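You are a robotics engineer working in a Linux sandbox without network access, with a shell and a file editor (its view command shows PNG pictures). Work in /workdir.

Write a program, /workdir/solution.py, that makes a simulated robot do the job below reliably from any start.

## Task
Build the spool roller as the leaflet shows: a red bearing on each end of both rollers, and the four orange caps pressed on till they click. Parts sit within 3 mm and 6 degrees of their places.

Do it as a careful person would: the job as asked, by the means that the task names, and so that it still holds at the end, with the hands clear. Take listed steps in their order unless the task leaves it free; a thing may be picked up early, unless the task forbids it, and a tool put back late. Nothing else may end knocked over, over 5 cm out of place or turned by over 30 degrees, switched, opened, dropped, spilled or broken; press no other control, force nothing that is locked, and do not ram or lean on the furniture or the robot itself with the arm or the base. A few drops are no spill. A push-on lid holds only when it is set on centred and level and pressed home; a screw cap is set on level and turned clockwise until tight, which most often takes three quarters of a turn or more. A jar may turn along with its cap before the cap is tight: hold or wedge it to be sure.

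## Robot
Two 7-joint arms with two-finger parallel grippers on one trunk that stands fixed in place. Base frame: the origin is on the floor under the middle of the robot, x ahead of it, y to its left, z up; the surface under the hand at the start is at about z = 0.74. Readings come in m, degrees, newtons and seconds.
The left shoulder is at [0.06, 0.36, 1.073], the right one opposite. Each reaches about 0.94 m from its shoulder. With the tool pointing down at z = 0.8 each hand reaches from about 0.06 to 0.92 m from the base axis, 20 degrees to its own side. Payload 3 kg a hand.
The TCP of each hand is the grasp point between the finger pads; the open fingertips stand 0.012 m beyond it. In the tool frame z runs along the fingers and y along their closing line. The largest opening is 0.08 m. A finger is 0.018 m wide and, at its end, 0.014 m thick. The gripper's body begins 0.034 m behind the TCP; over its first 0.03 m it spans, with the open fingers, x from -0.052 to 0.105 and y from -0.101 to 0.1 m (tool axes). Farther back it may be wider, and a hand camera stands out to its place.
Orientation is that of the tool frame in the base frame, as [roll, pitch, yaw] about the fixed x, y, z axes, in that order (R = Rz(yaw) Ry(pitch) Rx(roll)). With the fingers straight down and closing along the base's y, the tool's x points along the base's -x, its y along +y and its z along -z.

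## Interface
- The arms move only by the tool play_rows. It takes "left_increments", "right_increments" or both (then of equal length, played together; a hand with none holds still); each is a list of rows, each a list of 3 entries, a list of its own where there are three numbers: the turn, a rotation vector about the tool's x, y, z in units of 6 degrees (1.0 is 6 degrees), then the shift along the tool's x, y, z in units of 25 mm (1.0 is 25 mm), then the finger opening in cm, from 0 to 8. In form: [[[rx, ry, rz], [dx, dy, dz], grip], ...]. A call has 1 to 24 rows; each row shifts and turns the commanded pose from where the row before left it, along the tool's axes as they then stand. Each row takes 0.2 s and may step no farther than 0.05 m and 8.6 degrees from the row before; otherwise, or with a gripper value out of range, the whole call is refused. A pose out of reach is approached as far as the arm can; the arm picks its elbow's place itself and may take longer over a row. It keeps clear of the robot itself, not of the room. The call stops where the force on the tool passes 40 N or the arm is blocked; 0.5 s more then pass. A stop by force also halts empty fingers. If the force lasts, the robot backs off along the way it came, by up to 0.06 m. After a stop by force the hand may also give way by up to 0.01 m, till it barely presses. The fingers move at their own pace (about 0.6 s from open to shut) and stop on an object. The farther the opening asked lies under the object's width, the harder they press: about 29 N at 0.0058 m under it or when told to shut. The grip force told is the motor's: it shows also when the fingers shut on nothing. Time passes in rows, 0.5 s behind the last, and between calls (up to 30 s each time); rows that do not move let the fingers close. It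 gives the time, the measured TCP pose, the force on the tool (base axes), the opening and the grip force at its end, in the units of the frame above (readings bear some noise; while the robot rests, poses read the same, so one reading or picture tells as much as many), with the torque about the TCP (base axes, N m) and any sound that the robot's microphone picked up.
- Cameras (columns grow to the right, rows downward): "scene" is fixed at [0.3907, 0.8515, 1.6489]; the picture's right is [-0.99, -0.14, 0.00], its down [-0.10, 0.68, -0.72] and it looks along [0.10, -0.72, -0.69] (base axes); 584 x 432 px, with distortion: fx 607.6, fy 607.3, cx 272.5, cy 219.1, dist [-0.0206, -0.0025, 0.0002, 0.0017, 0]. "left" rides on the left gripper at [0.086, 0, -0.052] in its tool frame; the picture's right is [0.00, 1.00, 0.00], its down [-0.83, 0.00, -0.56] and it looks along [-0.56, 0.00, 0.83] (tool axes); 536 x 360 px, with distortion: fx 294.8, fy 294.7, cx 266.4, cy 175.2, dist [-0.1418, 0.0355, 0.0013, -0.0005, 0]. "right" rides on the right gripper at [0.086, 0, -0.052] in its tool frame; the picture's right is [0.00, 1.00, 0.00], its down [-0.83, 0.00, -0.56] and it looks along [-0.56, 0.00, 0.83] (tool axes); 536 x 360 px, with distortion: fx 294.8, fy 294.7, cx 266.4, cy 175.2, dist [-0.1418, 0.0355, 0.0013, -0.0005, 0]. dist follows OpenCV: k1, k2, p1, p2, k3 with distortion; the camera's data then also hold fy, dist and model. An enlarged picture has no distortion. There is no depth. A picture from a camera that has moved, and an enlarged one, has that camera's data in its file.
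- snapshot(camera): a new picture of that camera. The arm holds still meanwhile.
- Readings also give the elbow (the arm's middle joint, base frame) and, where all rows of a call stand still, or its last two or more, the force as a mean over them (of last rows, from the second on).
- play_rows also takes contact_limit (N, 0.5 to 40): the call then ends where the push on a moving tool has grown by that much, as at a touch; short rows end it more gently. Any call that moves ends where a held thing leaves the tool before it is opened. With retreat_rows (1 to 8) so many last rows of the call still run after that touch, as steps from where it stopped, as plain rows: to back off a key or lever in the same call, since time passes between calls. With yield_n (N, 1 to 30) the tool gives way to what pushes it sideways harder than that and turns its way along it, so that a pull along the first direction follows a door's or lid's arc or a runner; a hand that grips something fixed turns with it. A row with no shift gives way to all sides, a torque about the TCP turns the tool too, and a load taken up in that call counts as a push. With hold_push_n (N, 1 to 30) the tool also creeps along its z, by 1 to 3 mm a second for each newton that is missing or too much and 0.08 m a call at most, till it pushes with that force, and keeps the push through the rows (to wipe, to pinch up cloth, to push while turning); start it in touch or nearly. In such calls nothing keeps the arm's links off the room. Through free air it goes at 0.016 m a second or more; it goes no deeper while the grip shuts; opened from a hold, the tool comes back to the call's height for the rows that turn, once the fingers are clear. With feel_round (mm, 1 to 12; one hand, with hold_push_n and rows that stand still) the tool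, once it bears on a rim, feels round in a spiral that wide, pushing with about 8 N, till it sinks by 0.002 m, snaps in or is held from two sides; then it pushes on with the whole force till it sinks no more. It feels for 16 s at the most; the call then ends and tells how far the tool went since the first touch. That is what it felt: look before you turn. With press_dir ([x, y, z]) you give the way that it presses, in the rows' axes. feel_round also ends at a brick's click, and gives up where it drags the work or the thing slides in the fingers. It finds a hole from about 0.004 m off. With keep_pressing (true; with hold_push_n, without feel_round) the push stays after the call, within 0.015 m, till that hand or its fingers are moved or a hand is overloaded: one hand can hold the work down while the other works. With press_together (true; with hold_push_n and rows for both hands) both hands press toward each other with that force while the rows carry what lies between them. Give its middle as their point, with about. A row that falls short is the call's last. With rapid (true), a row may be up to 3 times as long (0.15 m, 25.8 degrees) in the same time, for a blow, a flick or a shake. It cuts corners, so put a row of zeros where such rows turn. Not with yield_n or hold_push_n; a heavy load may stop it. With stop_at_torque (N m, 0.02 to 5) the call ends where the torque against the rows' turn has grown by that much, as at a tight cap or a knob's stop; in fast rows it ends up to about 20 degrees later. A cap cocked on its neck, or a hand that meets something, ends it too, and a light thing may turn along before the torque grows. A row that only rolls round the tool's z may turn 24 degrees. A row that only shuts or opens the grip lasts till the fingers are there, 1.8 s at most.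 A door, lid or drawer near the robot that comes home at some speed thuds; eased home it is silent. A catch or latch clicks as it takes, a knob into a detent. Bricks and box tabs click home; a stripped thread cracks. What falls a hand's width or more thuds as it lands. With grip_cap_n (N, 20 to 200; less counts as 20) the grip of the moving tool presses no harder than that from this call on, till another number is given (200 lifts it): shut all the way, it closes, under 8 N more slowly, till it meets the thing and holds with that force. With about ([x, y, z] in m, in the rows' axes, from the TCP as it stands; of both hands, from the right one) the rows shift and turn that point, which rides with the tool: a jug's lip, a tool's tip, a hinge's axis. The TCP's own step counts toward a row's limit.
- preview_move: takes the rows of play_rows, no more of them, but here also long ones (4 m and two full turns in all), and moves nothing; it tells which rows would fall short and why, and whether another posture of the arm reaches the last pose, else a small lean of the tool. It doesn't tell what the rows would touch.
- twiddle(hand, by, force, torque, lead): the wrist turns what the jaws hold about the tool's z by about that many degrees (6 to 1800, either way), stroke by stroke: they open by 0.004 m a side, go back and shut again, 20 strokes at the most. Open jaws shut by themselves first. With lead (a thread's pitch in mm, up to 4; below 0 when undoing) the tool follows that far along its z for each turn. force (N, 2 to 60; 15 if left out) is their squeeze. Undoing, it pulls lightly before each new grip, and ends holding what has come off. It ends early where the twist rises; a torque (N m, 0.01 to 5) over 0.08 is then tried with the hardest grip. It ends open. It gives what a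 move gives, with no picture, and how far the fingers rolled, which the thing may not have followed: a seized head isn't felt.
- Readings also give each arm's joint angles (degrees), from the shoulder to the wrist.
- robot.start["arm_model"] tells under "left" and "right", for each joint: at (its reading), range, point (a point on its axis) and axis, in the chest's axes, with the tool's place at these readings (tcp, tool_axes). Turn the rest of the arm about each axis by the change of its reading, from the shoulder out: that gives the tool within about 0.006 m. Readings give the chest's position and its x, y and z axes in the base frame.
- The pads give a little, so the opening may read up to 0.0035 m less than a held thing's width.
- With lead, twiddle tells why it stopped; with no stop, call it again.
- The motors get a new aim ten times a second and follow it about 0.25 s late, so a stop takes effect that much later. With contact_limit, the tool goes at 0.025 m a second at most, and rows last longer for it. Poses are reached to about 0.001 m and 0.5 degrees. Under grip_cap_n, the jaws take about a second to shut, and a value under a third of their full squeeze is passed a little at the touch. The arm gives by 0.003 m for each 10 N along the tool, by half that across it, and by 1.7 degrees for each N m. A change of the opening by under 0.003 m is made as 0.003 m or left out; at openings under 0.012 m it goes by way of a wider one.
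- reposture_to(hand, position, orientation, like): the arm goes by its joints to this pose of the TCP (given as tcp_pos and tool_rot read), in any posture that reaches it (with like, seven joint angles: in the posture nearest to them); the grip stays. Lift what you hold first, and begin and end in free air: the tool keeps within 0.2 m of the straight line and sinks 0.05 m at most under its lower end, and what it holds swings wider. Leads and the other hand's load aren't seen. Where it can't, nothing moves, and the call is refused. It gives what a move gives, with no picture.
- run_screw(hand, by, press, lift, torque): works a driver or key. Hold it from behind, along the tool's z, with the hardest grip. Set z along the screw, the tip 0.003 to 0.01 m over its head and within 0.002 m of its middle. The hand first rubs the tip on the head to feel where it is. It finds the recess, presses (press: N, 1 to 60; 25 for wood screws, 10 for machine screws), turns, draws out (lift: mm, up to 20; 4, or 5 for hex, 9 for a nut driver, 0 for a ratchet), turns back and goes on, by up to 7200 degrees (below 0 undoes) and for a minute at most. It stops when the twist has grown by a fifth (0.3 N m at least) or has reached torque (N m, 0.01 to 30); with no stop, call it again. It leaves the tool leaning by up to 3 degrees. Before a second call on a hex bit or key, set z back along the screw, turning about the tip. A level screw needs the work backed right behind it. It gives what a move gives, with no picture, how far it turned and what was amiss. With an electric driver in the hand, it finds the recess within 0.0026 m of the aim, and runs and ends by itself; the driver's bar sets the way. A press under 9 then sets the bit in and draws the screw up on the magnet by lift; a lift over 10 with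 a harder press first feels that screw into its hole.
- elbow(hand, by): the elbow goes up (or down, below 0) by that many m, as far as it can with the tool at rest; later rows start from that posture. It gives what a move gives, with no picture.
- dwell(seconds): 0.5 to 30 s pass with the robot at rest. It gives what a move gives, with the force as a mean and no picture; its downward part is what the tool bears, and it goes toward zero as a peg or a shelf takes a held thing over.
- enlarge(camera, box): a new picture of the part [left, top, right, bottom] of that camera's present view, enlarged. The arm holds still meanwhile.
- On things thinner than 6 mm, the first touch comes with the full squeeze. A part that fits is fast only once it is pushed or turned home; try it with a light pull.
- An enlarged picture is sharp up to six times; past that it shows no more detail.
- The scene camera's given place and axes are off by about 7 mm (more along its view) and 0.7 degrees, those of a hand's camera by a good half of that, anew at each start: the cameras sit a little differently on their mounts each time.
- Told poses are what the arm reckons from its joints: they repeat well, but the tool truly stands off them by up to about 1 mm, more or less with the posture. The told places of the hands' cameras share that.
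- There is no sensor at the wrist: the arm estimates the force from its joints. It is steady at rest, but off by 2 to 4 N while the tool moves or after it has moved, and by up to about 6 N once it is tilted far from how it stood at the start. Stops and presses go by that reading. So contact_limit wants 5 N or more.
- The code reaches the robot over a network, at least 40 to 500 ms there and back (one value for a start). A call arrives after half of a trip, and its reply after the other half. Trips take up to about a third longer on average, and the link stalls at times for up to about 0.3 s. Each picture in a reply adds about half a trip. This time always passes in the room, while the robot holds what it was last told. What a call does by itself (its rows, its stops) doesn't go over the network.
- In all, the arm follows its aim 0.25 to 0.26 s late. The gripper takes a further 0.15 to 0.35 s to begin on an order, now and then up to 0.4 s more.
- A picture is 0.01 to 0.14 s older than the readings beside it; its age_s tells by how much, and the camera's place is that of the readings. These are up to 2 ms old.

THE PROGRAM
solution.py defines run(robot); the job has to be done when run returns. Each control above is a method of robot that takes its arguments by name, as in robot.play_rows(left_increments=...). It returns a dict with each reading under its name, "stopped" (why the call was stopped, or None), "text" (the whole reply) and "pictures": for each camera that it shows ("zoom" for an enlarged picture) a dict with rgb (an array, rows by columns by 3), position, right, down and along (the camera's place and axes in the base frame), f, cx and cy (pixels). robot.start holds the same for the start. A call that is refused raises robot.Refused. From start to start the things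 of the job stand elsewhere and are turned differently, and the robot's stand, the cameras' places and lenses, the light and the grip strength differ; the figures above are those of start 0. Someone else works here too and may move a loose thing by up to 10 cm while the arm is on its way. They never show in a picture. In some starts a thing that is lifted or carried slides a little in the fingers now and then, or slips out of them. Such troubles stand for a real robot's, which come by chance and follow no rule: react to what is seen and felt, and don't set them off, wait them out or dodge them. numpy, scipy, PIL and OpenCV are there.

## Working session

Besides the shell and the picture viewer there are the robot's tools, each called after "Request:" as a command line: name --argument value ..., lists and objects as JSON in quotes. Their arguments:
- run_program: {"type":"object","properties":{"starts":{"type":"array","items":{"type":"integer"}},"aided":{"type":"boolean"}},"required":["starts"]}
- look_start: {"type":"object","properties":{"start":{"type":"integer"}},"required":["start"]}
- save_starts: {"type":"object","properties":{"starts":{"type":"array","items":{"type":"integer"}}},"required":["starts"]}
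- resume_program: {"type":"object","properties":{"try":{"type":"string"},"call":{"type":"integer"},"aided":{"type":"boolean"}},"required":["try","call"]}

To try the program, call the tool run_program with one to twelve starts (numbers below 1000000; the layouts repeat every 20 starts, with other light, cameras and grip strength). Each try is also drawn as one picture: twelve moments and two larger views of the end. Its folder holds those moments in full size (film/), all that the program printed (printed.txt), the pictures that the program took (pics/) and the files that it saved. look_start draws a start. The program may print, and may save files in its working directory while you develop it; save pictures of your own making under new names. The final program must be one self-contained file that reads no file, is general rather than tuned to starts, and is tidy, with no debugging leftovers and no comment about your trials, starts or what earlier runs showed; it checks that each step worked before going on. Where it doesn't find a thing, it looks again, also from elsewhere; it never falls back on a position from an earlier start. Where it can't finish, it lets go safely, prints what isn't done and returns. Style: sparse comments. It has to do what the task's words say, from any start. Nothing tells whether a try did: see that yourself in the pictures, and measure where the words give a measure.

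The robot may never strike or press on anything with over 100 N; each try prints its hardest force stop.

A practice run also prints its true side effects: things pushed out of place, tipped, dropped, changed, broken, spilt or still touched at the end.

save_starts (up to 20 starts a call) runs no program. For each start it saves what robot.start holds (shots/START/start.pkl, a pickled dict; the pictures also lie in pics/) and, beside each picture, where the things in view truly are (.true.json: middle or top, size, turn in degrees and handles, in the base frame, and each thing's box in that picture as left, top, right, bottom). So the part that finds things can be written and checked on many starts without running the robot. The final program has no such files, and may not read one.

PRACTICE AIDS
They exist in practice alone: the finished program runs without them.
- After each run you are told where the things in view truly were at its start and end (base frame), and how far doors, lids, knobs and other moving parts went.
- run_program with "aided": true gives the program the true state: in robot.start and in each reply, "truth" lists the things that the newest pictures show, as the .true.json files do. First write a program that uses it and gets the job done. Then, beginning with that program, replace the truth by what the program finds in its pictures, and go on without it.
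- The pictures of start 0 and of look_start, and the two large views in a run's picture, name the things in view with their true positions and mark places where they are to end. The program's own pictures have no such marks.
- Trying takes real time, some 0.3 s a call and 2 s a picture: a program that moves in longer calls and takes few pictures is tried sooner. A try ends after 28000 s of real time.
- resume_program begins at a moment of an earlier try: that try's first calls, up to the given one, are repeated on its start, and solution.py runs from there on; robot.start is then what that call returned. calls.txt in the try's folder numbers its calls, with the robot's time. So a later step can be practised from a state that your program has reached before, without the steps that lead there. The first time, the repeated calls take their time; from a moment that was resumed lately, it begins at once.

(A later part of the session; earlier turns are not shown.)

View /workdir/runs/017_start9/film.png

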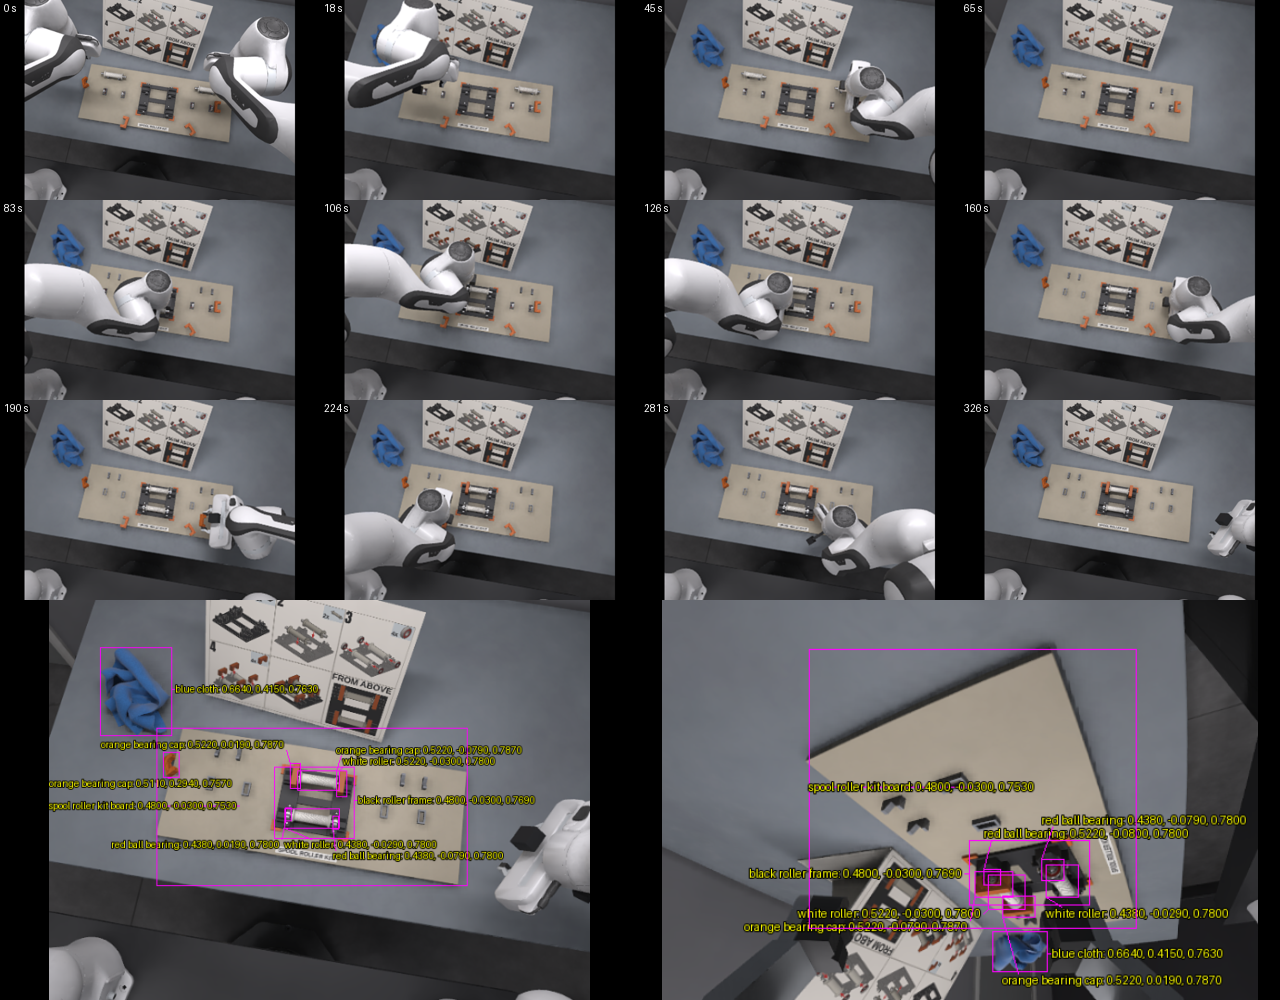

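```bash
cd /workdir; ls; wc -l src/*.py; cat src/c_arm.py
```

```text
dev
pics
runs
shots
solution.py
src
start0
  299 src/a_core.py
  235 src/b_models.py
  230 src/c_arm.py
  577 src/d_job.py
 1341 total
# ---------------------------------------------------------------- free space

def surface(corners, gap):
    low, high = corners.min(0), corners.max(0)
    grid = block(*(np.linspace(a, b, int((b - a) / gap) + 2) for a, b in zip(low, high)))
    return grid[(np.isclose(grid, low) | np.isclose(grid, high)).any(1)]


FINGER_POINTS = np.concatenate([surface(b, 2.5) for b in finger_blocks(0)[:2]])
BODY_POINTS = np.concatenate([surface(b, 9) for b in gripper_blocks(0)[4:]])


def gripper_points(opening):
    finger = FINGER_POINTS + (0, opening / 2, 0)
    return np.concatenate([finger, finger * (1, -1, 1), BODY_POINTS])


def grippers_apart(A, opening_a, B, opening_b):
    points = apply(inv(A) @ B, gripper_points(opening_b))
    return min(np.maximum(b.min(0) - points, points - b.max(0)).max(1).min() for b in gripper_blocks(opening_a))


class Terrain:
    """The height of everything on the table, on a grid of millimetres."""
    ORIGIN, SIZE = np.array([-450, -800]), np.array([900, 1600])

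    def __init__(self, solids):
        leaflet = np.clip((np.arange(self.SIZE[0]) + self.ORIGIN[0] - 143) / 0.48, 0, 270) + TABLE_Z
        self.height = np.repeat(leaflet[:, None], self.SIZE[1], 1).astype(np.float32)
        board = block((-BOARD_X, BOARD_X), (-BOARD_Y, BOARD_Y), (0,))
        clutter = [block((100, 300), (352 * s, 560 * s), (60,)) for s in SIDES]
        for solid in [board, *clutter, *PLATE, *SADDLES, *STOPS, *RESTS, *solids]:
            cells = solid[:, :2] - self.ORIGIN
            low, high = np.clip([cells.min(0) - 1, cells.max(0) + 2], 0, self.SIZE).astype(int)
            if (high > low).all():
                patch = self.height[low[0]:high[0], low[1]:high[1]]
                inside = draw([(cells - low)[:, ::-1]], (high - low)[::-1]) > 0
                patch[inside] = np.maximum(patch[inside], solid[:, 2].max())
        self.grown = {}

    def under(self, points, margin):
        if margin not in self.grown:
            self.grown[margin] = cv2.dilate(self.height, cv2.getStructuringElement(cv2.MORPH_ELLIPSE, (2 * margin + 1,) * 2))
        i, j = np.clip(np.round(points[:, :2] - self.ORIGIN), 0, self.SIZE - 1).astype(int).T
        return self.grown[margin][i, j]

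    def clearance(self, points, margin):
        """How far the points are above whatever lies within the margin of them."""
        return (points[:, 2] - self.under(points, margin)).min()


# ---------------------------------------------------------------- the arms

class Trouble(Exception):
    pass


def raised(T, height):
    return shift(z=height) @ T


def viewpoint(target, reach, heading, pitch):
    """The tool's pose from which its camera looks at the target."""
    return shift(*target) @ turn('z', heading) @ turn('y', pitch) @ DOWN @ pose(place=-CAMERA[:3, 3] - reach * CAMERA[:3, 2])


class Arm:
    def __init__(self, robot, name, side):
        self.robot, self.name, self.side = robot, name, side
        self.lens = robot.start['pictures'][name]
        self.kit, self.mount, self.gains = np.eye(4), np.eye(4), np.full(3, 1 / 150, np.float32)
        self.opening, self.load, self.held_width = 80, None, 0
        self.heard = ''
        self.read(robot.start)
        self.aim = self.home = self.reading

    def read(self, reply):
        rotation = Rotation.from_euler('xyz', reply[self.name + '_tool_rot'], degrees=True).as_matrix()
        self.reading = pose(rotation, 1000 * np.array(reply[self.name + '_tcp_pos']))
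        self.width = 1000 * reply[self.name + '_grip_width']
        self.force = np.array(reply[self.name + '_ft_force'])
        self.heard += str(reply.get('heard') or '')
        if reply.get('heard') or reply.get('stopped') and 'as was asked' not in reply['stopped']: log(self.name, 'heard', reply.get('heard'), 'stop', str(reply.get('stopped'))[:150], 'f', self.force, 't', reply['time'])  # DBG

    @property
    def tool(self):
        return inv(self.kit) @ self.reading

    @property
    def points(self):
        load = [np.concatenate(self.load.body)] if self.load else []
        return np.concatenate([gripper_points(max(self.opening, self.width)), *load])

    def twist(self, T):
        """The tool's turn about the vertical, counted from the middle of the wrist's range, and its lean."""
        R = turn('z', 75 * self.side) @ T @ inv(DOWN)
        _, _, z, w = Rotation.from_matrix(R[:3, :3]).as_quat(canonical=True)
        angle = np.degrees(2 * np.arctan2(z, w))
        return angle, between(turn('z', angle), R)[3:]

    def route(self, goal, terrain, start=None):
        """Up as far as needed, across without passing the wrist's limit, and down."""
        start = inv(self.kit) @ self.aim if start is None else start
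        a, b = (np.r_[T[:3, 3], np.hstack(self.twist(T))] for T in (start, goal))
        count = int(max(np.linalg.norm(b[:3] - a[:3]) / 40, np.linalg.norm(b[3:] - a[3:]) / 7.5)) + 1
        path = [shift(*v[:3]) @ turn('z', v[3] - 75 * self.side) @ nudge(np.r_[0, 0, 0, v[4:]]) @ DOWN
                for v in np.linspace(a, b, count + 1)]
        if terrain is None:
            return path[1:]
        clouds = [apply(T, self.points) for T in path]
        level = 10 + max(T[2, 3] + (np.maximum(terrain.under(c, 20), 26) - c[:, 2]).max() for T, c in zip(path, clouds))
        return [raised(T, max(0, level - T[2, 3])) for T in path] + [goal]

    def rows(self, path, stride, swing=8):
        rows, here = [], self.aim
        for goal in path:
            d = between(here, self.kit @ goal)
            if abs(d).max() < 0.05:
                continue
            count = int(max(np.linalg.norm(d[:3]) / stride, np.linalg.norm(d[3:]) / swing)) + 1
            for i in range(count):
                step = Rotation.from_rotvec(-d[3:] * i / count, degrees=True).apply(d[:3]) / count
                rows.append([(d[3:] / count / 6).tolist(), (step / 25).tolist(), self.opening / 10])
            here = self.kit @ goal
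        return rows

    def reaches(self, path):
        thinned = path[:-3][::len(path) // 16 + 1] + path[-3:]
        rows = self.rows(thinned, 1000, 170)
        if not rows:
            return True
        try:
            text = self.robot.preview_move(**{self.name + '_increments': rows})['text']
        except self.robot.Refused:
            return False
        if 'fall short' in text: log('   preview', text[:200])  # DBG
        return 'fall short' not in text

    def play(self, rows, **limits):
        reply = self.robot.play_rows(**{self.name + '_increments': rows}, **limits)
        self.read(reply)
        if reply['stopped']:
            self.aim = self.reading
        if self.load and self.width < self.held_width - 5:
            name, self.load = self.load.model.name, None
            raise Trouble(f'a {name} slipped out of the {self.name} hand')
        return bool(reply['stopped'])

    def follow(self, path, stride=45, rest=0, **limits):
        """Moves along the path and tells whether something stopped the tool."""
        rows = self.rows(path, stride) + [[[0, 0, 0], [0, 0, 0], self.opening / 10]] * rest
        for i in range(0, len(rows), 24):
            done = rows[i:i + 24]
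            for spin, step, _ in done:
                self.aim = self.aim @ nudge(np.r_[25 * np.array(step), 6 * np.array(spin)])
            if self.play(done, **limits):
                return True
        return False

    def go(self, *path):
        """A move through free air that ends slowly. The aim is known only by dead reckoning, so it is drawn toward the reading."""
        last = between(path[-1], path[-2] if len(path) > 1 else inv(self.kit) @ self.aim)
        if np.linalg.norm(last[:3]) > 14:
            path = (*path[:-1], path[-1] @ nudge(last * 6 / np.linalg.norm(last[:3])), path[-1])
        for _ in range(3):
            if self.follow(path, rest=2):
                raise Trouble(f'the {self.name} arm was stopped on its way')
            error = between(self.aim, self.reading)
            if np.linalg.norm(error[:3]) < 3 and np.linalg.norm(error[3:]) < 2:
                self.aim = self.aim @ nudge(0.4 * error)
                return
            log(self.name, 'go error', error)  # DBG
            self.aim, path = self.reading, path[-1:]
        raise Trouble(f'the {self.name} arm cannot reach its goal')

    def travel(self, goal, terrain):
        self.go(*self.route(goal, terrain))

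    def touch(self, goal, force, stride=10):
        """Moves until the push has grown by force. Gives how far the tool stayed short of the goal."""
        way = unit(goal[:3, 3] - self.tool[:3, 3])
        self.follow([goal], stride, contact_limit=force)
        return (goal[:3, 3] - self.tool[:3, 3]) @ way

    def feel_round(self):
        self.play([[[0, 0, 0], [0, 0, 0], self.opening / 10]] * 2, hold_push_n=8, feel_round=2.5)
        self.aim = self.reading

    def jaws(self, opening):
        self.opening = opening
        if opening > 0:
            self.load = None
        self.play([[[0, 0, 0], [0, 0, 0], opening / 10]])

    def grip(self, model, place, width):
        self.jaws(0)
        log(self.name, 'grip', model.name, 'w', self.width, 'for', width)  # DBG
        if not -4 < self.width - width < 1.5:
            self.jaws(min(80, width + 12))
            raise Trouble(f'the {self.name} hand missed a {model.name}')
        self.load, self.held_width = Part(model, inv(self.tool) @ place), self.width

    def picture(self, box):
        zoom = self.robot.enlarge(camera=self.name, box=[int(round(b)) for b in box])
        note_truth(zoom)  # DBG
        zoom = zoom['pictures']['zoom']
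        return View(self, zoom['rgb'], zoom['f'], (zoom['cx'], zoom['cy']))

    def look(self, point=None, span=0):
        """A picture of everything in view, or one that is about span wide around the point."""
        size = np.array(self.lens['rgb'].shape[1::-1])
        if point is None:
            return self.picture([0, 0, *size])
        p = apply(inv(self.tool @ CAMERA @ self.mount), point)
        flat = p[:2] / p[2]
        centre = flat * (1 - 0.12 * min(1, flat @ flat)) * self.lens['f'] + (self.lens['cx'], self.lens['cy'])
        half = size / 2 * np.clip(span * self.lens['f'] / p[2] / size[0], 0.2, 1)
        centre = np.clip(centre, half, size - half)
        return self.picture([*(centre - half), *(centre + half)])

    def look_sharp(self):
        """Everything in view at twice the resolution, pieced together from four pictures."""
        size = np.array(self.lens['rgb'].shape[1::-1])
        f, whole = 1.8 * self.lens['f'], np.zeros((2 * size[1], 2 * size[0], 3), np.float32)
        for corner in itertools.product((0, 0.46), repeat=2):
            tile = self.picture([*(size * corner), *(size * corner + 0.54 * size)])
            matrix = np.c_[np.eye(2) * f / tile.f, size - tile.centre * f / tile.f]
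            cv2.warpAffine(tile.rgb, matrix, tuple(2 * size), whole, borderMode=cv2.BORDER_TRANSPARENT)
        return View(self, whole, f, size)
```

```bash
cd /workdir; sed -n 1,330p src/d_job.py
```

```text
# ---------------------------------------------------------------- grasps, in the part's axes

FLIPS = (np.eye(4), turn('z', 180))
ACROSS = turn('z', 90) @ DOWN
CAP_GRASP = shift(z=19.5) @ ACROSS
# Ways to set a cap down, with their costs: upright, or near enough to its side to fall onto it.
CAP_FACES = [(np.eye(4), 0)] + [(turn('x', 90 * s + lean) @ turn('z', roll), (abs(lean) + abs(roll)) / 12) for s in SIDES
                                for lean in (0, -15, 15, -30, 30, -47, 47) for roll in (0, -20, 20, -35, 35)]


class Grasp:
    def __init__(self, tool, width, opening, cost):
        self.tool, self.width, self.opening, self.cost = tool, width, opening, cost


def roller_grasps():
    for flip, spin, along, pitch in itertools.product(FLIPS, range(-36, 37, 6), (0, -8, 8), (0, 12)):
        tool = flip @ shift(y=along) @ turn('y', spin) @ ACROSS @ turn('y', pitch) @ shift(z=-4)
        yield Grasp(tool, 20, 32, abs(spin) / 12 + abs(along) / 4 + pitch / 6)


def bearing_grasps():
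    for flip, spin, along, depth, opening in itertools.product(FLIPS, range(-20, 21, 5), (4, 7, 0), (9, 7.5), (38, 33)):
        tool = flip @ turn('y', spin) @ ACROSS @ shift(x=along, z=-depth)
        yield Grasp(tool, 26, opening, abs(spin) / 10 + abs(along - 4) / 4 + (9 - depth) / 2 + (38 - opening) / 5)


def cap_grasps():
    """From the top to place it, by the feet to pass it on, or in any way to lay it down elsewhere."""
    for flip, opening in itertools.product(FLIPS, (59, 55)):
        narrow = (59 - opening) / 4
        yield Grasp(flip @ CAP_GRASP, 48, opening, narrow)
        for depth, lean in itertools.product((7.7, 10), (0, -12)):
            tool = flip @ shift(z=-4 + lean / 10) @ turn('x', 90) @ ACROSS @ turn('y', lean) @ shift(z=-depth)
            yield Grasp(tool, 48, opening, 1 + narrow + (depth - 7.7) / 2 - lean / 6)
    lines = [((0, 0, 6.4), np.eye(4), 48), ((0, 0, 13), turn('z', 90), 12.6)]
    lines += [((16 * s, 0, 6.4), turn(axis, 90), width) for s in SIDES for axis, width in (('y', 24.8), ('z', 12.6))]
    ups, costs = np.array([face[2, :3] for face, _ in CAP_FACES]), np.array([cost for _, cost in CAP_FACES])
    floors = (np.concatenate(CAP) @ ups.T).min(0)
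    for (centre, axes, width), angle, flip, depth, offset in itertools.product(
            lines, range(0, 360, 15), FLIPS, (2, 5, 8, 11), (0, -5, 5)):
        tool = shift(*centre) @ axes @ turn('x', angle) @ flip @ ACROSS @ shift(x=offset, z=-depth)
        steepness = -ups @ tool[:3, 2]
        fits = (steepness > 0.66) & ((apply(tool, np.concatenate(gripper_blocks(width + 12))) @ ups.T).min(0) > floors + 2)
        if fits.any():
            yield Grasp(tool, width, width + 10, 9 + abs(depth - 4) / 6 + abs(offset) / 5 + (costs + 8 * (1 - steepness))[fits].min() / 2)


GRASPS = {Roller: list(roller_grasps()), Bearing: list(bearing_grasps()), Cap: list(cap_grasps())}


def lean_of(T):
    return np.degrees(np.arccos(np.clip(-T[2, 2], -1, 1)))


def tightness(terrain, tool, opening):
    """A cost for the lack of room around the open gripper and its way in; None where it does not fit."""
    points = gripper_points(opening)
    points = apply(tool, np.concatenate([points, points - (0, 0, 12)]))
    if terrain.clearance(points, 1) < 1:
        return None
    return sum(cost for margin, cost in ((2, 6), (4, 1.5)) if terrain.clearance(points, margin) < 1)


# ---------------------------------------------------------------- the job

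class Slot(Part):
    def __init__(self, model, x, y):
        super().__init__(model, shift(x * AXLE_X, y * SEAT_Y, AXLE_Z))
        self.x, self.y, self.filled, self.clicked = x, y, False, False

    def holds(self, part):
        """Whether the part is so nearly in place that a push will do the rest."""
        x, y, z = part.place[:3, 3] - self.place[:3, 3]
        square = abs(part.place[1, 1]) > 0.97 and part.place[2, 2] > 0.97
        outward = 20 if self.model is Bearing else 5
        return part.model is self.model and square and abs(x) < 4 and abs(z) < 4 and -5 < y * (self.y or 1) < outward


class Job:
    def __init__(self, robot):
        self.arms = {1: Arm(robot, 'left', 1), -1: Arm(robot, 'right', -1)}
        self.slots = [Slot(Roller, x, 0) for x in SIDES] + [Slot(m, x, y) for m in (Bearing, Cap) for x, y in CORNERS]
        self.loose, self.stale, self.parked = [], set(SIDES), set()
        self.located = False

    def built(self):
        return [s for slot in self.slots if slot.filled for s in slot.body]

    def terrain(self, without=None):
        return Terrain(self.built() + [s for part in self.loose if part is not without for s in part.body])

    def park(self, arm):
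        if arm not in self.parked:
            home = inv(arm.kit) @ shift(400, 560 * arm.side, 1020) @ turn('z', -45 * arm.side) @ DOWN
            arm.travel(home, self.terrain() if self.located else None)
            self.parked.add(arm)

    def use(self, arm):
        self.park(self.arms[-arm.side])
        self.parked.discard(arm)

    def visit(self, arm, target, reach, heading, pitch):
        self.use(arm)
        arm.travel(viewpoint(target, reach, heading, pitch), self.terrain() if self.located else None)

    # ------------------------------------------------------------ looking

    def locate(self):
        for side, x, y in ((1, 500, 0), (-1, 500, -120), (1, 500, 200), (-1, 620, 0), (1, 400, 0)):
            arm = self.arms[side]
            for each in self.arms.values():
                each.kit = np.eye(4)
            self.located = False
            self.visit(arm, (x, y, TABLE_HEIGHT), 430, 0, 20)
            view = arm.look()
            score, kit = spot_frame(view)
            log('frame', score, kit[:3, 3]); keep('spot', view)  # DBG
            if score < 0.45:
                continue
            for each in self.arms.values():
                each.kit = kit
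            self.located = True
            if self.calibrate(arm) and self.calibrate(self.arms[-side]):
                return
        raise Trouble('the frame was not found')

    def calibrate(self, arm):
        self.visit(arm, (0, 0, 0), 220, 0, 5)
        views = [arm.look(), *self.survey_views(arm, 0)]
        share = calibrate(arm, views)
        log(arm.name, 'cal', share, between(np.eye(4), arm.mount), arm.kit[:3, 3])  # DBG
        if share < 0.6:
            return False
        arm.gains = board_gains(views[-1])
        for view in views:
            view.images.clear()
        self.take_stock(arm, views[1:])
        return True

    def survey_views(self, arm, attempt):
        s = arm.side
        stations = [(((-20, 215 * s, 0), 290, -90 * s, 0), ((-20, 170 * s, 0), 330, 0, 22)),
                    (((-30, 90 * s, 0), 270, -130 * s, 0), ((-30, 110 * s, 0), 280, -40 * s, 0)),
                    (((-30, 330 * s, 0), 330, -60 * s, 5), ((-30, 300 * s, 0), 330, 30 * s, 0))][attempt]
        self.visit(arm, (0, 15 * s, 0), 200, (-90, -55, -125)[attempt] * s, 5)
        views = [arm.look()]
        for station in stations:
            self.visit(arm, *station)
            views.append(arm.look_sharp())
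        return views

    def take_stock(self, arm, views, afresh=True):
        def wanted(p):
            return -200 < p[0] < 140 and -15 < p[1] * arm.side < 520

        keep('survey', *views)  # DBG
        if afresh:
            self.loose = [p for p in self.loose if p.middle[1] * arm.side < 0]
        for model, lookalikes in ((Roller, [LABEL]), (Bearing, []), (Cap, STOPS)):
            if any(slot.model is model and not slot.filled for slot in self.slots):
                for part in search(model, views, lookalikes + self.built(), wanted):
                    self.loose = [p for p in self.loose if p.model is not model or np.linalg.norm(p.middle - part.middle) > 12]
                    self.loose.append(part)
                    log(arm.name, 'sees', model.name, part.middle, 'tilt', np.degrees(np.arccos(min(1, abs(part.place[2, 1])))).round(), off_truth(arm, part))  # DBG
        self.stale.discard(arm.side)

    def find(self, model):
        for side in list(self.stale):
            self.take_stock(self.arms[side], self.survey_views(self.arms[side], 0))
        for attempt, side in itertools.product(range(3), SIDES):
            if any(p.model is model for p in self.loose):
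                break
            self.take_stock(self.arms[side], self.survey_views(self.arms[side], attempt), attempt == 0)
        parts = [p for p in self.loose if p.model is model]
        if not parts:
            raise Trouble(f'no {model.name} was found')
        return parts

    def recheck(self, arm, part):
        """A last look from right above the part, since it may have been moved."""
        model = part.model
        view = arm.look(part.middle, 3 * model.size + 40)
        hidden = STOPS + [s for p in self.loose if p is not part and p.model is model for s in p.body]
        T, share = fit(model, part.place, [view], (6, 3, 1.5, 1), (4, 4, 0.1, 2, 2, 8), hidden)
        score = agreement(model, T, [view], [evidence(model, view, hidden)])
        log(arm.name, 'recheck', between(part.place, T), round(share, 2), round(score, 2)); keep('recheck', view, model=model, T=T)  # DBG
        if share < 0.4 or score < model.least:
            self.stale.add(arm.side)
            raise Trouble(f'a {model.name} is no longer where it was')
        part.place = settled(model, T)
        log('   truth', off_truth(arm, part))  # DBG

    def gauge_load(self, arm):
        """Measures how the part sits in the fingers, as it may have slid."""
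        model, tool = arm.load.model, arm.tool
        expected = tool @ arm.load.place
        view = arm.look(apply(expected, model.middle), {Roller: 200, Bearing: 60, Cap: 85}[model])
        spread, hidden = (5, 0.5, 5, 1, 12, 1), []
        T, share = fit(model, expected, [view], (3, 1.5, 1.5, 0.8), spread, hidden, tool)
        if share < 0.7:
            pivot = pose(tool[:3, :3], apply(expected, model.middle))
            starts = [pivot @ nudge([x, 0, z, 0, pitch, 0]) @ inv(pivot) @ expected
                      for x, z, pitch in itertools.product((-6, 0, 6), (-3, 3, 9), (-15, 0, 15))]
            fits = [fit(model, start, [view], (4, 2, 0.8), spread, hidden, tool) for start in starts]
            T, share = max([(T, share + 0.1)] + fits, key=lambda f: f[1])
        log(arm.name, 'in hand', between(pose(tool[:3, :3], expected[:3, 3]), pose(T[:3, :3] @ expected[:3, :3].T @ tool[:3, :3], T[:3, 3])), round(share, 2)); keep('hand', view, model=model, T=T)  # DBG
        if share < 0.4:
            raise Trouble(f'the {model.name} in the {arm.name} hand cannot be made out')
        arm.load.place = inv(tool) @ T
        if model is not Cap:
            arm.load.place = spun(arm.load.place, (0, 0, -1))

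    def gauge_frame(self, arm):
        """The frame's pose as this camera sees it from here, for the frame has play and the arm its errors."""
        view = arm.look()
        hidden = self.built() + [s for p in self.loose for s in p.body] + (moved(arm.tool, arm.load.body) if arm.load else [])
        frame, share = fit(Frame, np.eye(4), [view], (4, 2, 1, 0.8), (2, 2, 0.4, 0.01, 0.01, 1), hidden)
        log(arm.name, 'frame', between(np.eye(4), frame)[[0, 1, 2, 5]], round(share, 2)); keep('frame', view, model=Frame, T=frame)  # DBG
        if share < 0.4:
            raise Trouble('the frame cannot be made out')
        return frame

    def offset(self, arm, slot, frame):
        """How far the part at a slot is from its seat, or None if there is none."""
        model, seat = slot.model, frame @ slot.place
        view = arm.look(seat[:3, 3], 3 * model.size + 40)
        hidden = STOPS + [s for other in self.slots if other.filled and other.model is model and other is not slot for s in other.body]
        spread = {Roller: (2, 3, 0.4, 1, 0.01, 1), Bearing: (0.3, 8, 0.2, 1, 0.01, 1), Cap: (1, 0.5, 3, 2, 3, 2)}[model]
        T, share = fit(model, seat, [view], (6, 3, 1.5, 1), spread, hidden + (moved(arm.tool, arm.load.body) if arm.load else []))
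        log(arm.name, 'offset', model.name, between(seat, T), round(share, 2)); keep('offset', view, model=model, T=T)  # DBG
        return between(seat, T) if share > 0.35 else None

    # ------------------------------------------------------------ picking up

    def plan(self, parts):
        """The cheapest grasp of any of the parts that has room and that an arm can reach."""
        options = []
        for part in parts:
            terrain = self.terrain(without=part)
            for grasp in GRASPS[part.model]:
                tool = part.place @ grasp.tool
                tight = tightness(terrain, tool, grasp.opening) if tool[2, 2] < -0.7 else None
                for arm in self.arms.values() if tight is not None else ():
                    twist, across = abs(arm.twist(tool)[0]), max(0, -tool[1, 3] * arm.side)
                    cost = (grasp.cost + tight + lean_of(tool) / 15 + (twist / 100) ** 2 + across / 30 + 4 * part.misses
                            + 0.5 * (arm in self.parked))
                    if twist < 170:
                        options.append((cost, arm, part, grasp))
        terrain, refused = self.terrain(), []
        for cost, arm, part, grasp in sorted(options, key=lambda o: o[0]):
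            tool = part.place @ grasp.tool
            if len(refused) > 25 or any(a is arm and distance(T, tool) < 25 and np.linalg.norm(between(T, tool)[3:]) < 14 for a, T in refused):
                continue
            if arm.reaches(arm.route(tool @ shift(z=-45), terrain) + [tool]):
                log('plan', arm.name, part.model.name, part.middle, 'cost', round(cost, 1), grasp.cost, 'lean', round(lean_of(tool)), 'twist', round(arm.twist(tool)[0]))  # DBG
                return cost, arm, part, grasp
            refused.append((arm, tool))
        return None

    def pick(self, arm, part, grasp):
        self.use(arm)
        arm.opening = grasp.opening
        arm.travel(part.place @ grasp.tool @ shift(z=-45), self.terrain())
        self.recheck(arm, part)
        tool = part.place @ grasp.tool
        if self.terrain(without=part).clearance(apply(tool, gripper_points(grasp.opening)), 0) < 0:
            part.misses += 0.5
            return False
        part.misses += 1
        arm.go(tool @ shift(z=-28))
        short = arm.touch(tool, 8)
        log(arm.name, 'at grasp', between(tool, arm.tool))  # DBG
        if short > 2.5:
            arm.go(tool @ shift(z=-30))
            raise Trouble(f'something is in the way of the fingers at a {part.model.name}')
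        arm.grip(part.model, part.place, grasp.width)
        self.loose.remove(part)
        arm.go(raised(tool, 20))
        return True

    def fetch(self, model):
        """Picks up a part of this kind, after moving aside any cap that is in the way. Gives the arm that holds it."""
        for _ in range(6):
            parts = self.find(model)
            plan = self.plan(parts)
            if plan is None or (model is not Cap and plan[0] > 8):
                caps = [c for c in self.loose if c.model is Cap
                        and any(0 < np.linalg.norm(c.middle - p.middle) < p.model.size + 42 for p in parts)]
                plan = self.plan(caps) or plan
            if plan is None:
                raise Trouble(f'no {model.name} can be grasped')
            _, arm, part, grasp = plan
            if self.pick(arm, part, grasp):
                if part.model is model:
                    return arm
                self.lay_down(arm)
        raise Trouble(f'no {model.name} could be picked up')

    def lay_down(self, arm):
        """Puts the load on a free part of the board."""
        load, terrain = arm.load, self.terrain()
        corners = np.concatenate(load.model.body)
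        faces = CAP_FACES if load.model is Cap else [(np.eye(4), 0)]
        options = []
        for x, y, yaw, (face, cost) in itertools.product((-85, -50, 45), (130, 190, 250), range(0, 360, 45), faces):
            place = shift(x, y * arm.side) @ turn('z', yaw) @ face @ shift(*-np.array(load.model.middle))
            place = raised(place, 0.5 - apply(place, corners)[:, 2].min())
            tool = place @ inv(load.place)
            if tool[2, 2] < -0.6 and terrain.clearance(apply(tool, gripper_points(arm.width + 12)), 3) > 0.3:
                room = sum(terrain.clearance(apply(place, corners), margin) < 0 for margin in (8, 16, 25))
                if room < 3:
                    feet = apply(pose(place[:3, :3]), (0, 0, -1))[1] * arm.side
                    options.append((cost + 3 * room + lean_of(tool) / 20 + (arm.twist(tool)[0] / 90) ** 2 - feet
                                    + distance(tool, arm.tool) / 150, place, tool))
        for _, place, tool in sorted(options, key=lambda o: o[0])[:15]:
            path = arm.route(raised(tool, 12), terrain)
            if arm.reaches(path + [tool]):
                log(arm.name, 'lay down', place[:3, 3], 'lean', lean_of(tool))  # DBG
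                arm.go(*path)
                arm.touch(raised(tool, -1), 6)
                break
        else:
            arm.touch(raised(arm.tool, -arm.tool[2, 3]), 6)
        self.stale.add(arm.side)
        arm.jaws(min(80, arm.width + 12))
        arm.go(raised(arm.tool, 35))

    # ------------------------------------------------------------ passing a cap
```

```bash
cd /workdir; sed -n 330,760p src/d_job.py
```

```text
    def pass_over(self, giver):
        """Turns a cap that was lying on its side upright by passing it to the other hand, which it gives."""
        taker, terrain = self.arms[-giver.side], self.terrain()
        for x, y in ((-70, 190), (-40, 190), (-70, 0), (0, 190), (-10, 0)):
            cap = shift(x, y * giver.side, 60) @ turn('x', 45 * giver.side)
            offer = min((cap @ flip @ inv(giver.load.place) for flip in FLIPS), key=lean_of)
            take = max((cap @ flip @ CAP_GRASP for flip in FLIPS), key=lambda T: T[1, 0] * taker.side)
            points = np.concatenate([apply(offer, giver.points), apply(take, gripper_points(60))])
            offer, take = (raised(T, 14 - terrain.clearance(points, 10)) for T in (offer, take))
            if giver.reaches(giver.route(offer, terrain)) and taker.reaches(taker.route(take @ shift(z=-45), terrain) + [take]):
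                break
        else:
            raise Trouble('there is no place to pass a cap')
        giver.travel(offer, terrain)
        self.parked.discard(taker)
        taker.opening = 60
        away = shift(y=70 * taker.side) @ take @ shift(z=-45)
        taker.go(*taker.route(away, terrain), take @ shift(z=-35))
        self.gauge_load(giver)
        cap = giver.tool @ giver.load.place
        takes = [min((cap @ flip @ CAP_GRASP @ shift(z=-back) for flip in FLIPS), key=lambda T: abs(between(T, take)[5]))
                 for back in (0, 1, 2, 3, 4)]
        takes = [T for T in takes if min(grippers_apart(giver.tool, giver.width, T, w) for w in (48, 60)) > 0.8]
        if not takes:
            taker.go(away)
            raise Trouble('the cap leaves no room for the other hand')
        taker.go(takes[0] @ shift(z=-18))
        if taker.touch(takes[0], 8) > 2.5:
            taker.go(takes[0] @ shift(z=-35), away)
            raise Trouble('the hands met before the cap was reached')
        taker.grip(Cap, cap, 48)
        giver.jaws(62)
        back = giver.tool @ shift(z=-35)
        giver.go(back, shift(y=60 * giver.side, z=20) @ back)
        self.park(giver)
        return taker

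    # ------------------------------------------------------------ putting in

    def line_up(self, arm, slot, outward=0):
        """Hovers over a slot and gives the tool's pose that would put the load there, and the frame's pose."""
        def goal(frame):
            seat = frame @ shift(y=outward * slot.y) @ slot.place
            return min((seat @ flip @ inv(arm.load.place) for flip in FLIPS), key=lambda T: abs(arm.twist(T)[0]))

        arm.travel(raised(goal(np.eye(4)), 45), self.terrain())
        frame = self.gauge_frame(arm)
        self.gauge_load(arm)
        if lean_of(goal(frame)) > 30:
            raise Trouble(f'the {slot.model.name} has turned in the fingers')
        return goal(frame), frame

    def hover(self, slot):
        arm = self.arms[slot.y or 1]
        self.use(arm)
        arm.travel(shift(slot.x * AXLE_X, slot.y * 55, 90) @ turn('z', -90 * arm.side) @ DOWN, self.terrain())
        return arm, self.gauge_frame(arm)

    def put_roller(self, arm, slot):
        for along in (0, 1.3, -1.3, 0, 0.7, -0.7, 2.2, -2.2):
            if along == 0:
                centred, frame = self.line_up(arm, slot)
            goal = shift(y=along) @ centred
            arm.go(raised(goal, 25))
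            short = arm.touch(raised(goal, -2), 6) - 2
            log(arm.name, 'roller short', short, between(goal, arm.tool))  # DBG
            if short < 6:
                break
            arm.go(raised(arm.tool, 10))
        else:
            raise Trouble('the roller does not go into its notches')
        arm.jaws(32)
        arm.go(raised(goal, 50))
        self.check_roller(slot, arm, frame)

    def check_roller(self, slot, arm, frame):
        error = self.offset(arm, slot, frame)
        if error is None or abs(error[:3]).max() > 3.5:
            raise Trouble('the roller is not in its notches')

    def put_bearing(self, arm, slot):
        goal, frame = self.line_up(arm, slot, 15.5)
        arm.go(raised(goal, 22))
        short = arm.touch(raised(goal, 0.2), 6)
        log(arm.name, 'bearing short', short, between(goal, arm.tool))  # DBG
        if short > 2.5:
            arm.go(raised(goal, 30))
            raise Trouble('the bearing does not go into its trough')
        arm.touch(shift(y=-7 * slot.y, z=0.2) @ goal, 8, 3)
        arm.jaws(38)
        if arm.side != slot.y:
            arm.go(raised(arm.tool, 35))
            arm, frame = self.hover(slot)
        self.push_bearing(slot, arm, frame)

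    def push_bearing(self, slot, arm, frame):
        """Pushes on the bearing's outer face with the sides of both fingers, the shaft between them."""
        def at(y, z=35.5):
            return frame @ shift(slot.x * AXLE_X, slot.y * y, z) @ turn('z', -90 * slot.y) @ DOWN

        for _ in range(3):
            if distance(arm.tool, at(60)) > 15 or abs(between(arm.tool, at(60))[3:]).max() > 8:
                arm.opening = 38
                arm.travel(at(86, 60), self.terrain())
            arm.go(at(86))
            arm.jaws(13)
            arm.touch(at(55), 10, 4)
            log(arm.name, 'push', arm.tool[:3, 3], arm.force)  # DBG
            arm.go(at(70), at(70, 80))
            error = self.offset(arm, slot, frame)
            if error is None:
                break
            if error[1] * slot.y < 1.2:
                return
        raise Trouble('the bearing is not home')

    def put_cap(self, arm, slot):
        arm.heard = ''
        for attempt in range(4):
            goal, frame = self.line_up(arm, slot)
            if attempt == 0 and arm.side == slot.y:
                self.check_bearing(slot, arm, frame)
            arm.go(raised(goal, 12))
            short = arm.touch(raised(goal, -1), 7, 3) - 1
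            log(arm.name, 'cap short', short, between(goal, arm.tool))  # DBG
            if 3 < short < 9:
                arm.feel_round()
                short = arm.tool[2, 3] - goal[2, 3]
                log(arm.name, 'felt', short, between(goal, arm.tool))  # DBG
            # A cap that is on its pins must not be pulled up, as the frame would come with it.
            if short <= 3.5:
                break
            arm.go(raised(arm.tool, 10))
        else:
            raise Trouble('the cap does not go onto its pins')
        arm.jaws(60)
        arm.go(raised(arm.tool, 22))
        self.press_cap(slot, arm, frame)

    def check_bearing(self, cap_slot, arm, frame):
        slot = next(s for s in self.slots if s.model is Bearing and (s.x, s.y) == (cap_slot.x, cap_slot.y))
        error = self.offset(arm, slot, frame)
        if error is None or error[1] * slot.y > 1.8:
            slot.filled = False
            raise Trouble('a bearing has left its seat')

    def press_cap(self, slot, arm, frame):
        top = min((frame @ slot.place @ shift(z=CAP_TOP + 12) @ flip @ ACROSS for flip in FLIPS), key=lambda T: abs(arm.twist(T)[0]))
        arm.opening = 20
        arm.go(raised(top, 9))
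        for force in (33, 38):
            arm.touch(raised(top, -20), force, 3)
            log(arm.name, 'press', arm.tool[2, 3] - top[2, 3], arm.force, arm.heard)  # DBG
            arm.go(raised(top, 9))
            slot.clicked |= 'snap' in arm.heard or 'click' in arm.heard
            if slot.clicked:
                break
        arm.heard = ''
        arm.go(raised(top, 40))
        error = self.offset(arm, slot, frame)
        if error is None or error[2] > (2.5 if slot.clicked else 0.5):
            raise Trouble('the cap has not clicked home')

    # ------------------------------------------------------------ the whole

    def fill_next(self):
        model = next(slot.model for slot in self.slots if not slot.filled)
        empty = [slot for slot in self.slots if slot.model is model and not slot.filled]
        for slot, part in itertools.product(empty, self.find(model)):
            if slot.holds(part) and (slot.misses < 2 or model is Cap):
                slot.misses += 1
                self.loose.remove(part)
                {Roller: self.check_roller, Bearing: self.push_bearing, Cap: self.press_cap}[model](slot, *self.hover(slot))
                break
        else:
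            arm = self.fetch(model)
            if model is Cap:
                cap = arm.load.place
                if abs(cap[1, 0]) > 0.98 and cap[0, 2] < -0.95 and cap[0, 3] < 0:
                    arm = self.pass_over(arm)
                elif abs(cap[1, 0]) < 0.98 or cap[2, 2] > -0.95 or cap[2, 3] < 17:
                    return self.lay_down(arm)
            slot = max(empty, key=lambda s: s.y * arm.side)
            slot.misses = 0
            {Roller: self.put_roller, Bearing: self.put_bearing, Cap: self.put_cap}[model](arm, slot)
        slot.filled = True
        log('=== filled', model.name, slot.x, slot.y)  # DBG

    def inspect(self):
        """A last look at the rollers and the caps, which hold the bearings in."""
        for arm in sorted(self.arms.values(), key=lambda arm: arm in self.parked):
            self.visit(arm, (0, 30 * arm.side, 30), 150, -90 * arm.side, 10)
            frame = self.gauge_frame(arm)
            for slot in self.slots:
                if (slot.model is Cap and slot.y == arm.side) or (slot.model is Roller and slot.x == arm.side):
                    error = self.offset(arm, slot, frame)
                    slot.filled = error is not None and abs(error[:3]).max() < 3.5
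        if not all(slot.filled for slot in self.slots):
            raise Trouble('a part is out of place')

    def recover(self):
        """Backs the hands away, empties them and forgets where the loose parts were."""
        self.stale = set(SIDES)
        for arm in sorted(self.arms.values(), key=lambda arm: arm.load is not None):
            if self.located and arm not in self.parked and (arm.tool[2, 3] < 70 or lean_of(arm.tool) > 35):
                arm.go(arm.tool @ shift(z=-35))
        for arm in self.arms.values():
            if arm.load:
                self.use(arm)
                self.lay_down(arm)

    def build(self):
        self.locate()
        best, setbacks, troubled = 0, 0, False
        while setbacks < 12:
            try:
                if troubled:
                    self.recover()
                troubled = False
                if all(slot.filled for slot in self.slots):
                    return self.inspect()
                self.fill_next()
            except Trouble as trouble:
                print(f'Starting a step over: {trouble}.')
                troubles()  # DBG
                troubled, setbacks = True, setbacks + 1
            done = sum(slot.filled for slot in self.slots)
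            best, setbacks = max(best, done), 0 if done > best else setbacks + 1
        raise Trouble('the work makes no headway')

    def withdraw(self):
        for arm in self.arms.values():
            self.park(arm)
        for arm in self.arms.values():
            arm.opening = 0 if arm.load else 80
            arm.travel(inv(arm.kit) @ arm.home, None)


def run(robot):
    job = Job(robot)
    for step in (job.build, job.recover, job.withdraw):
        try:
            step()
        except (Trouble, robot.Refused) as trouble:
            print(f'Giving up: {trouble}.')
    missing = [slot.model.name for slot in job.slots if not slot.filled]
    print('Not done: ' + ', '.join(missing) if missing else 'The spool roller is built.')
```

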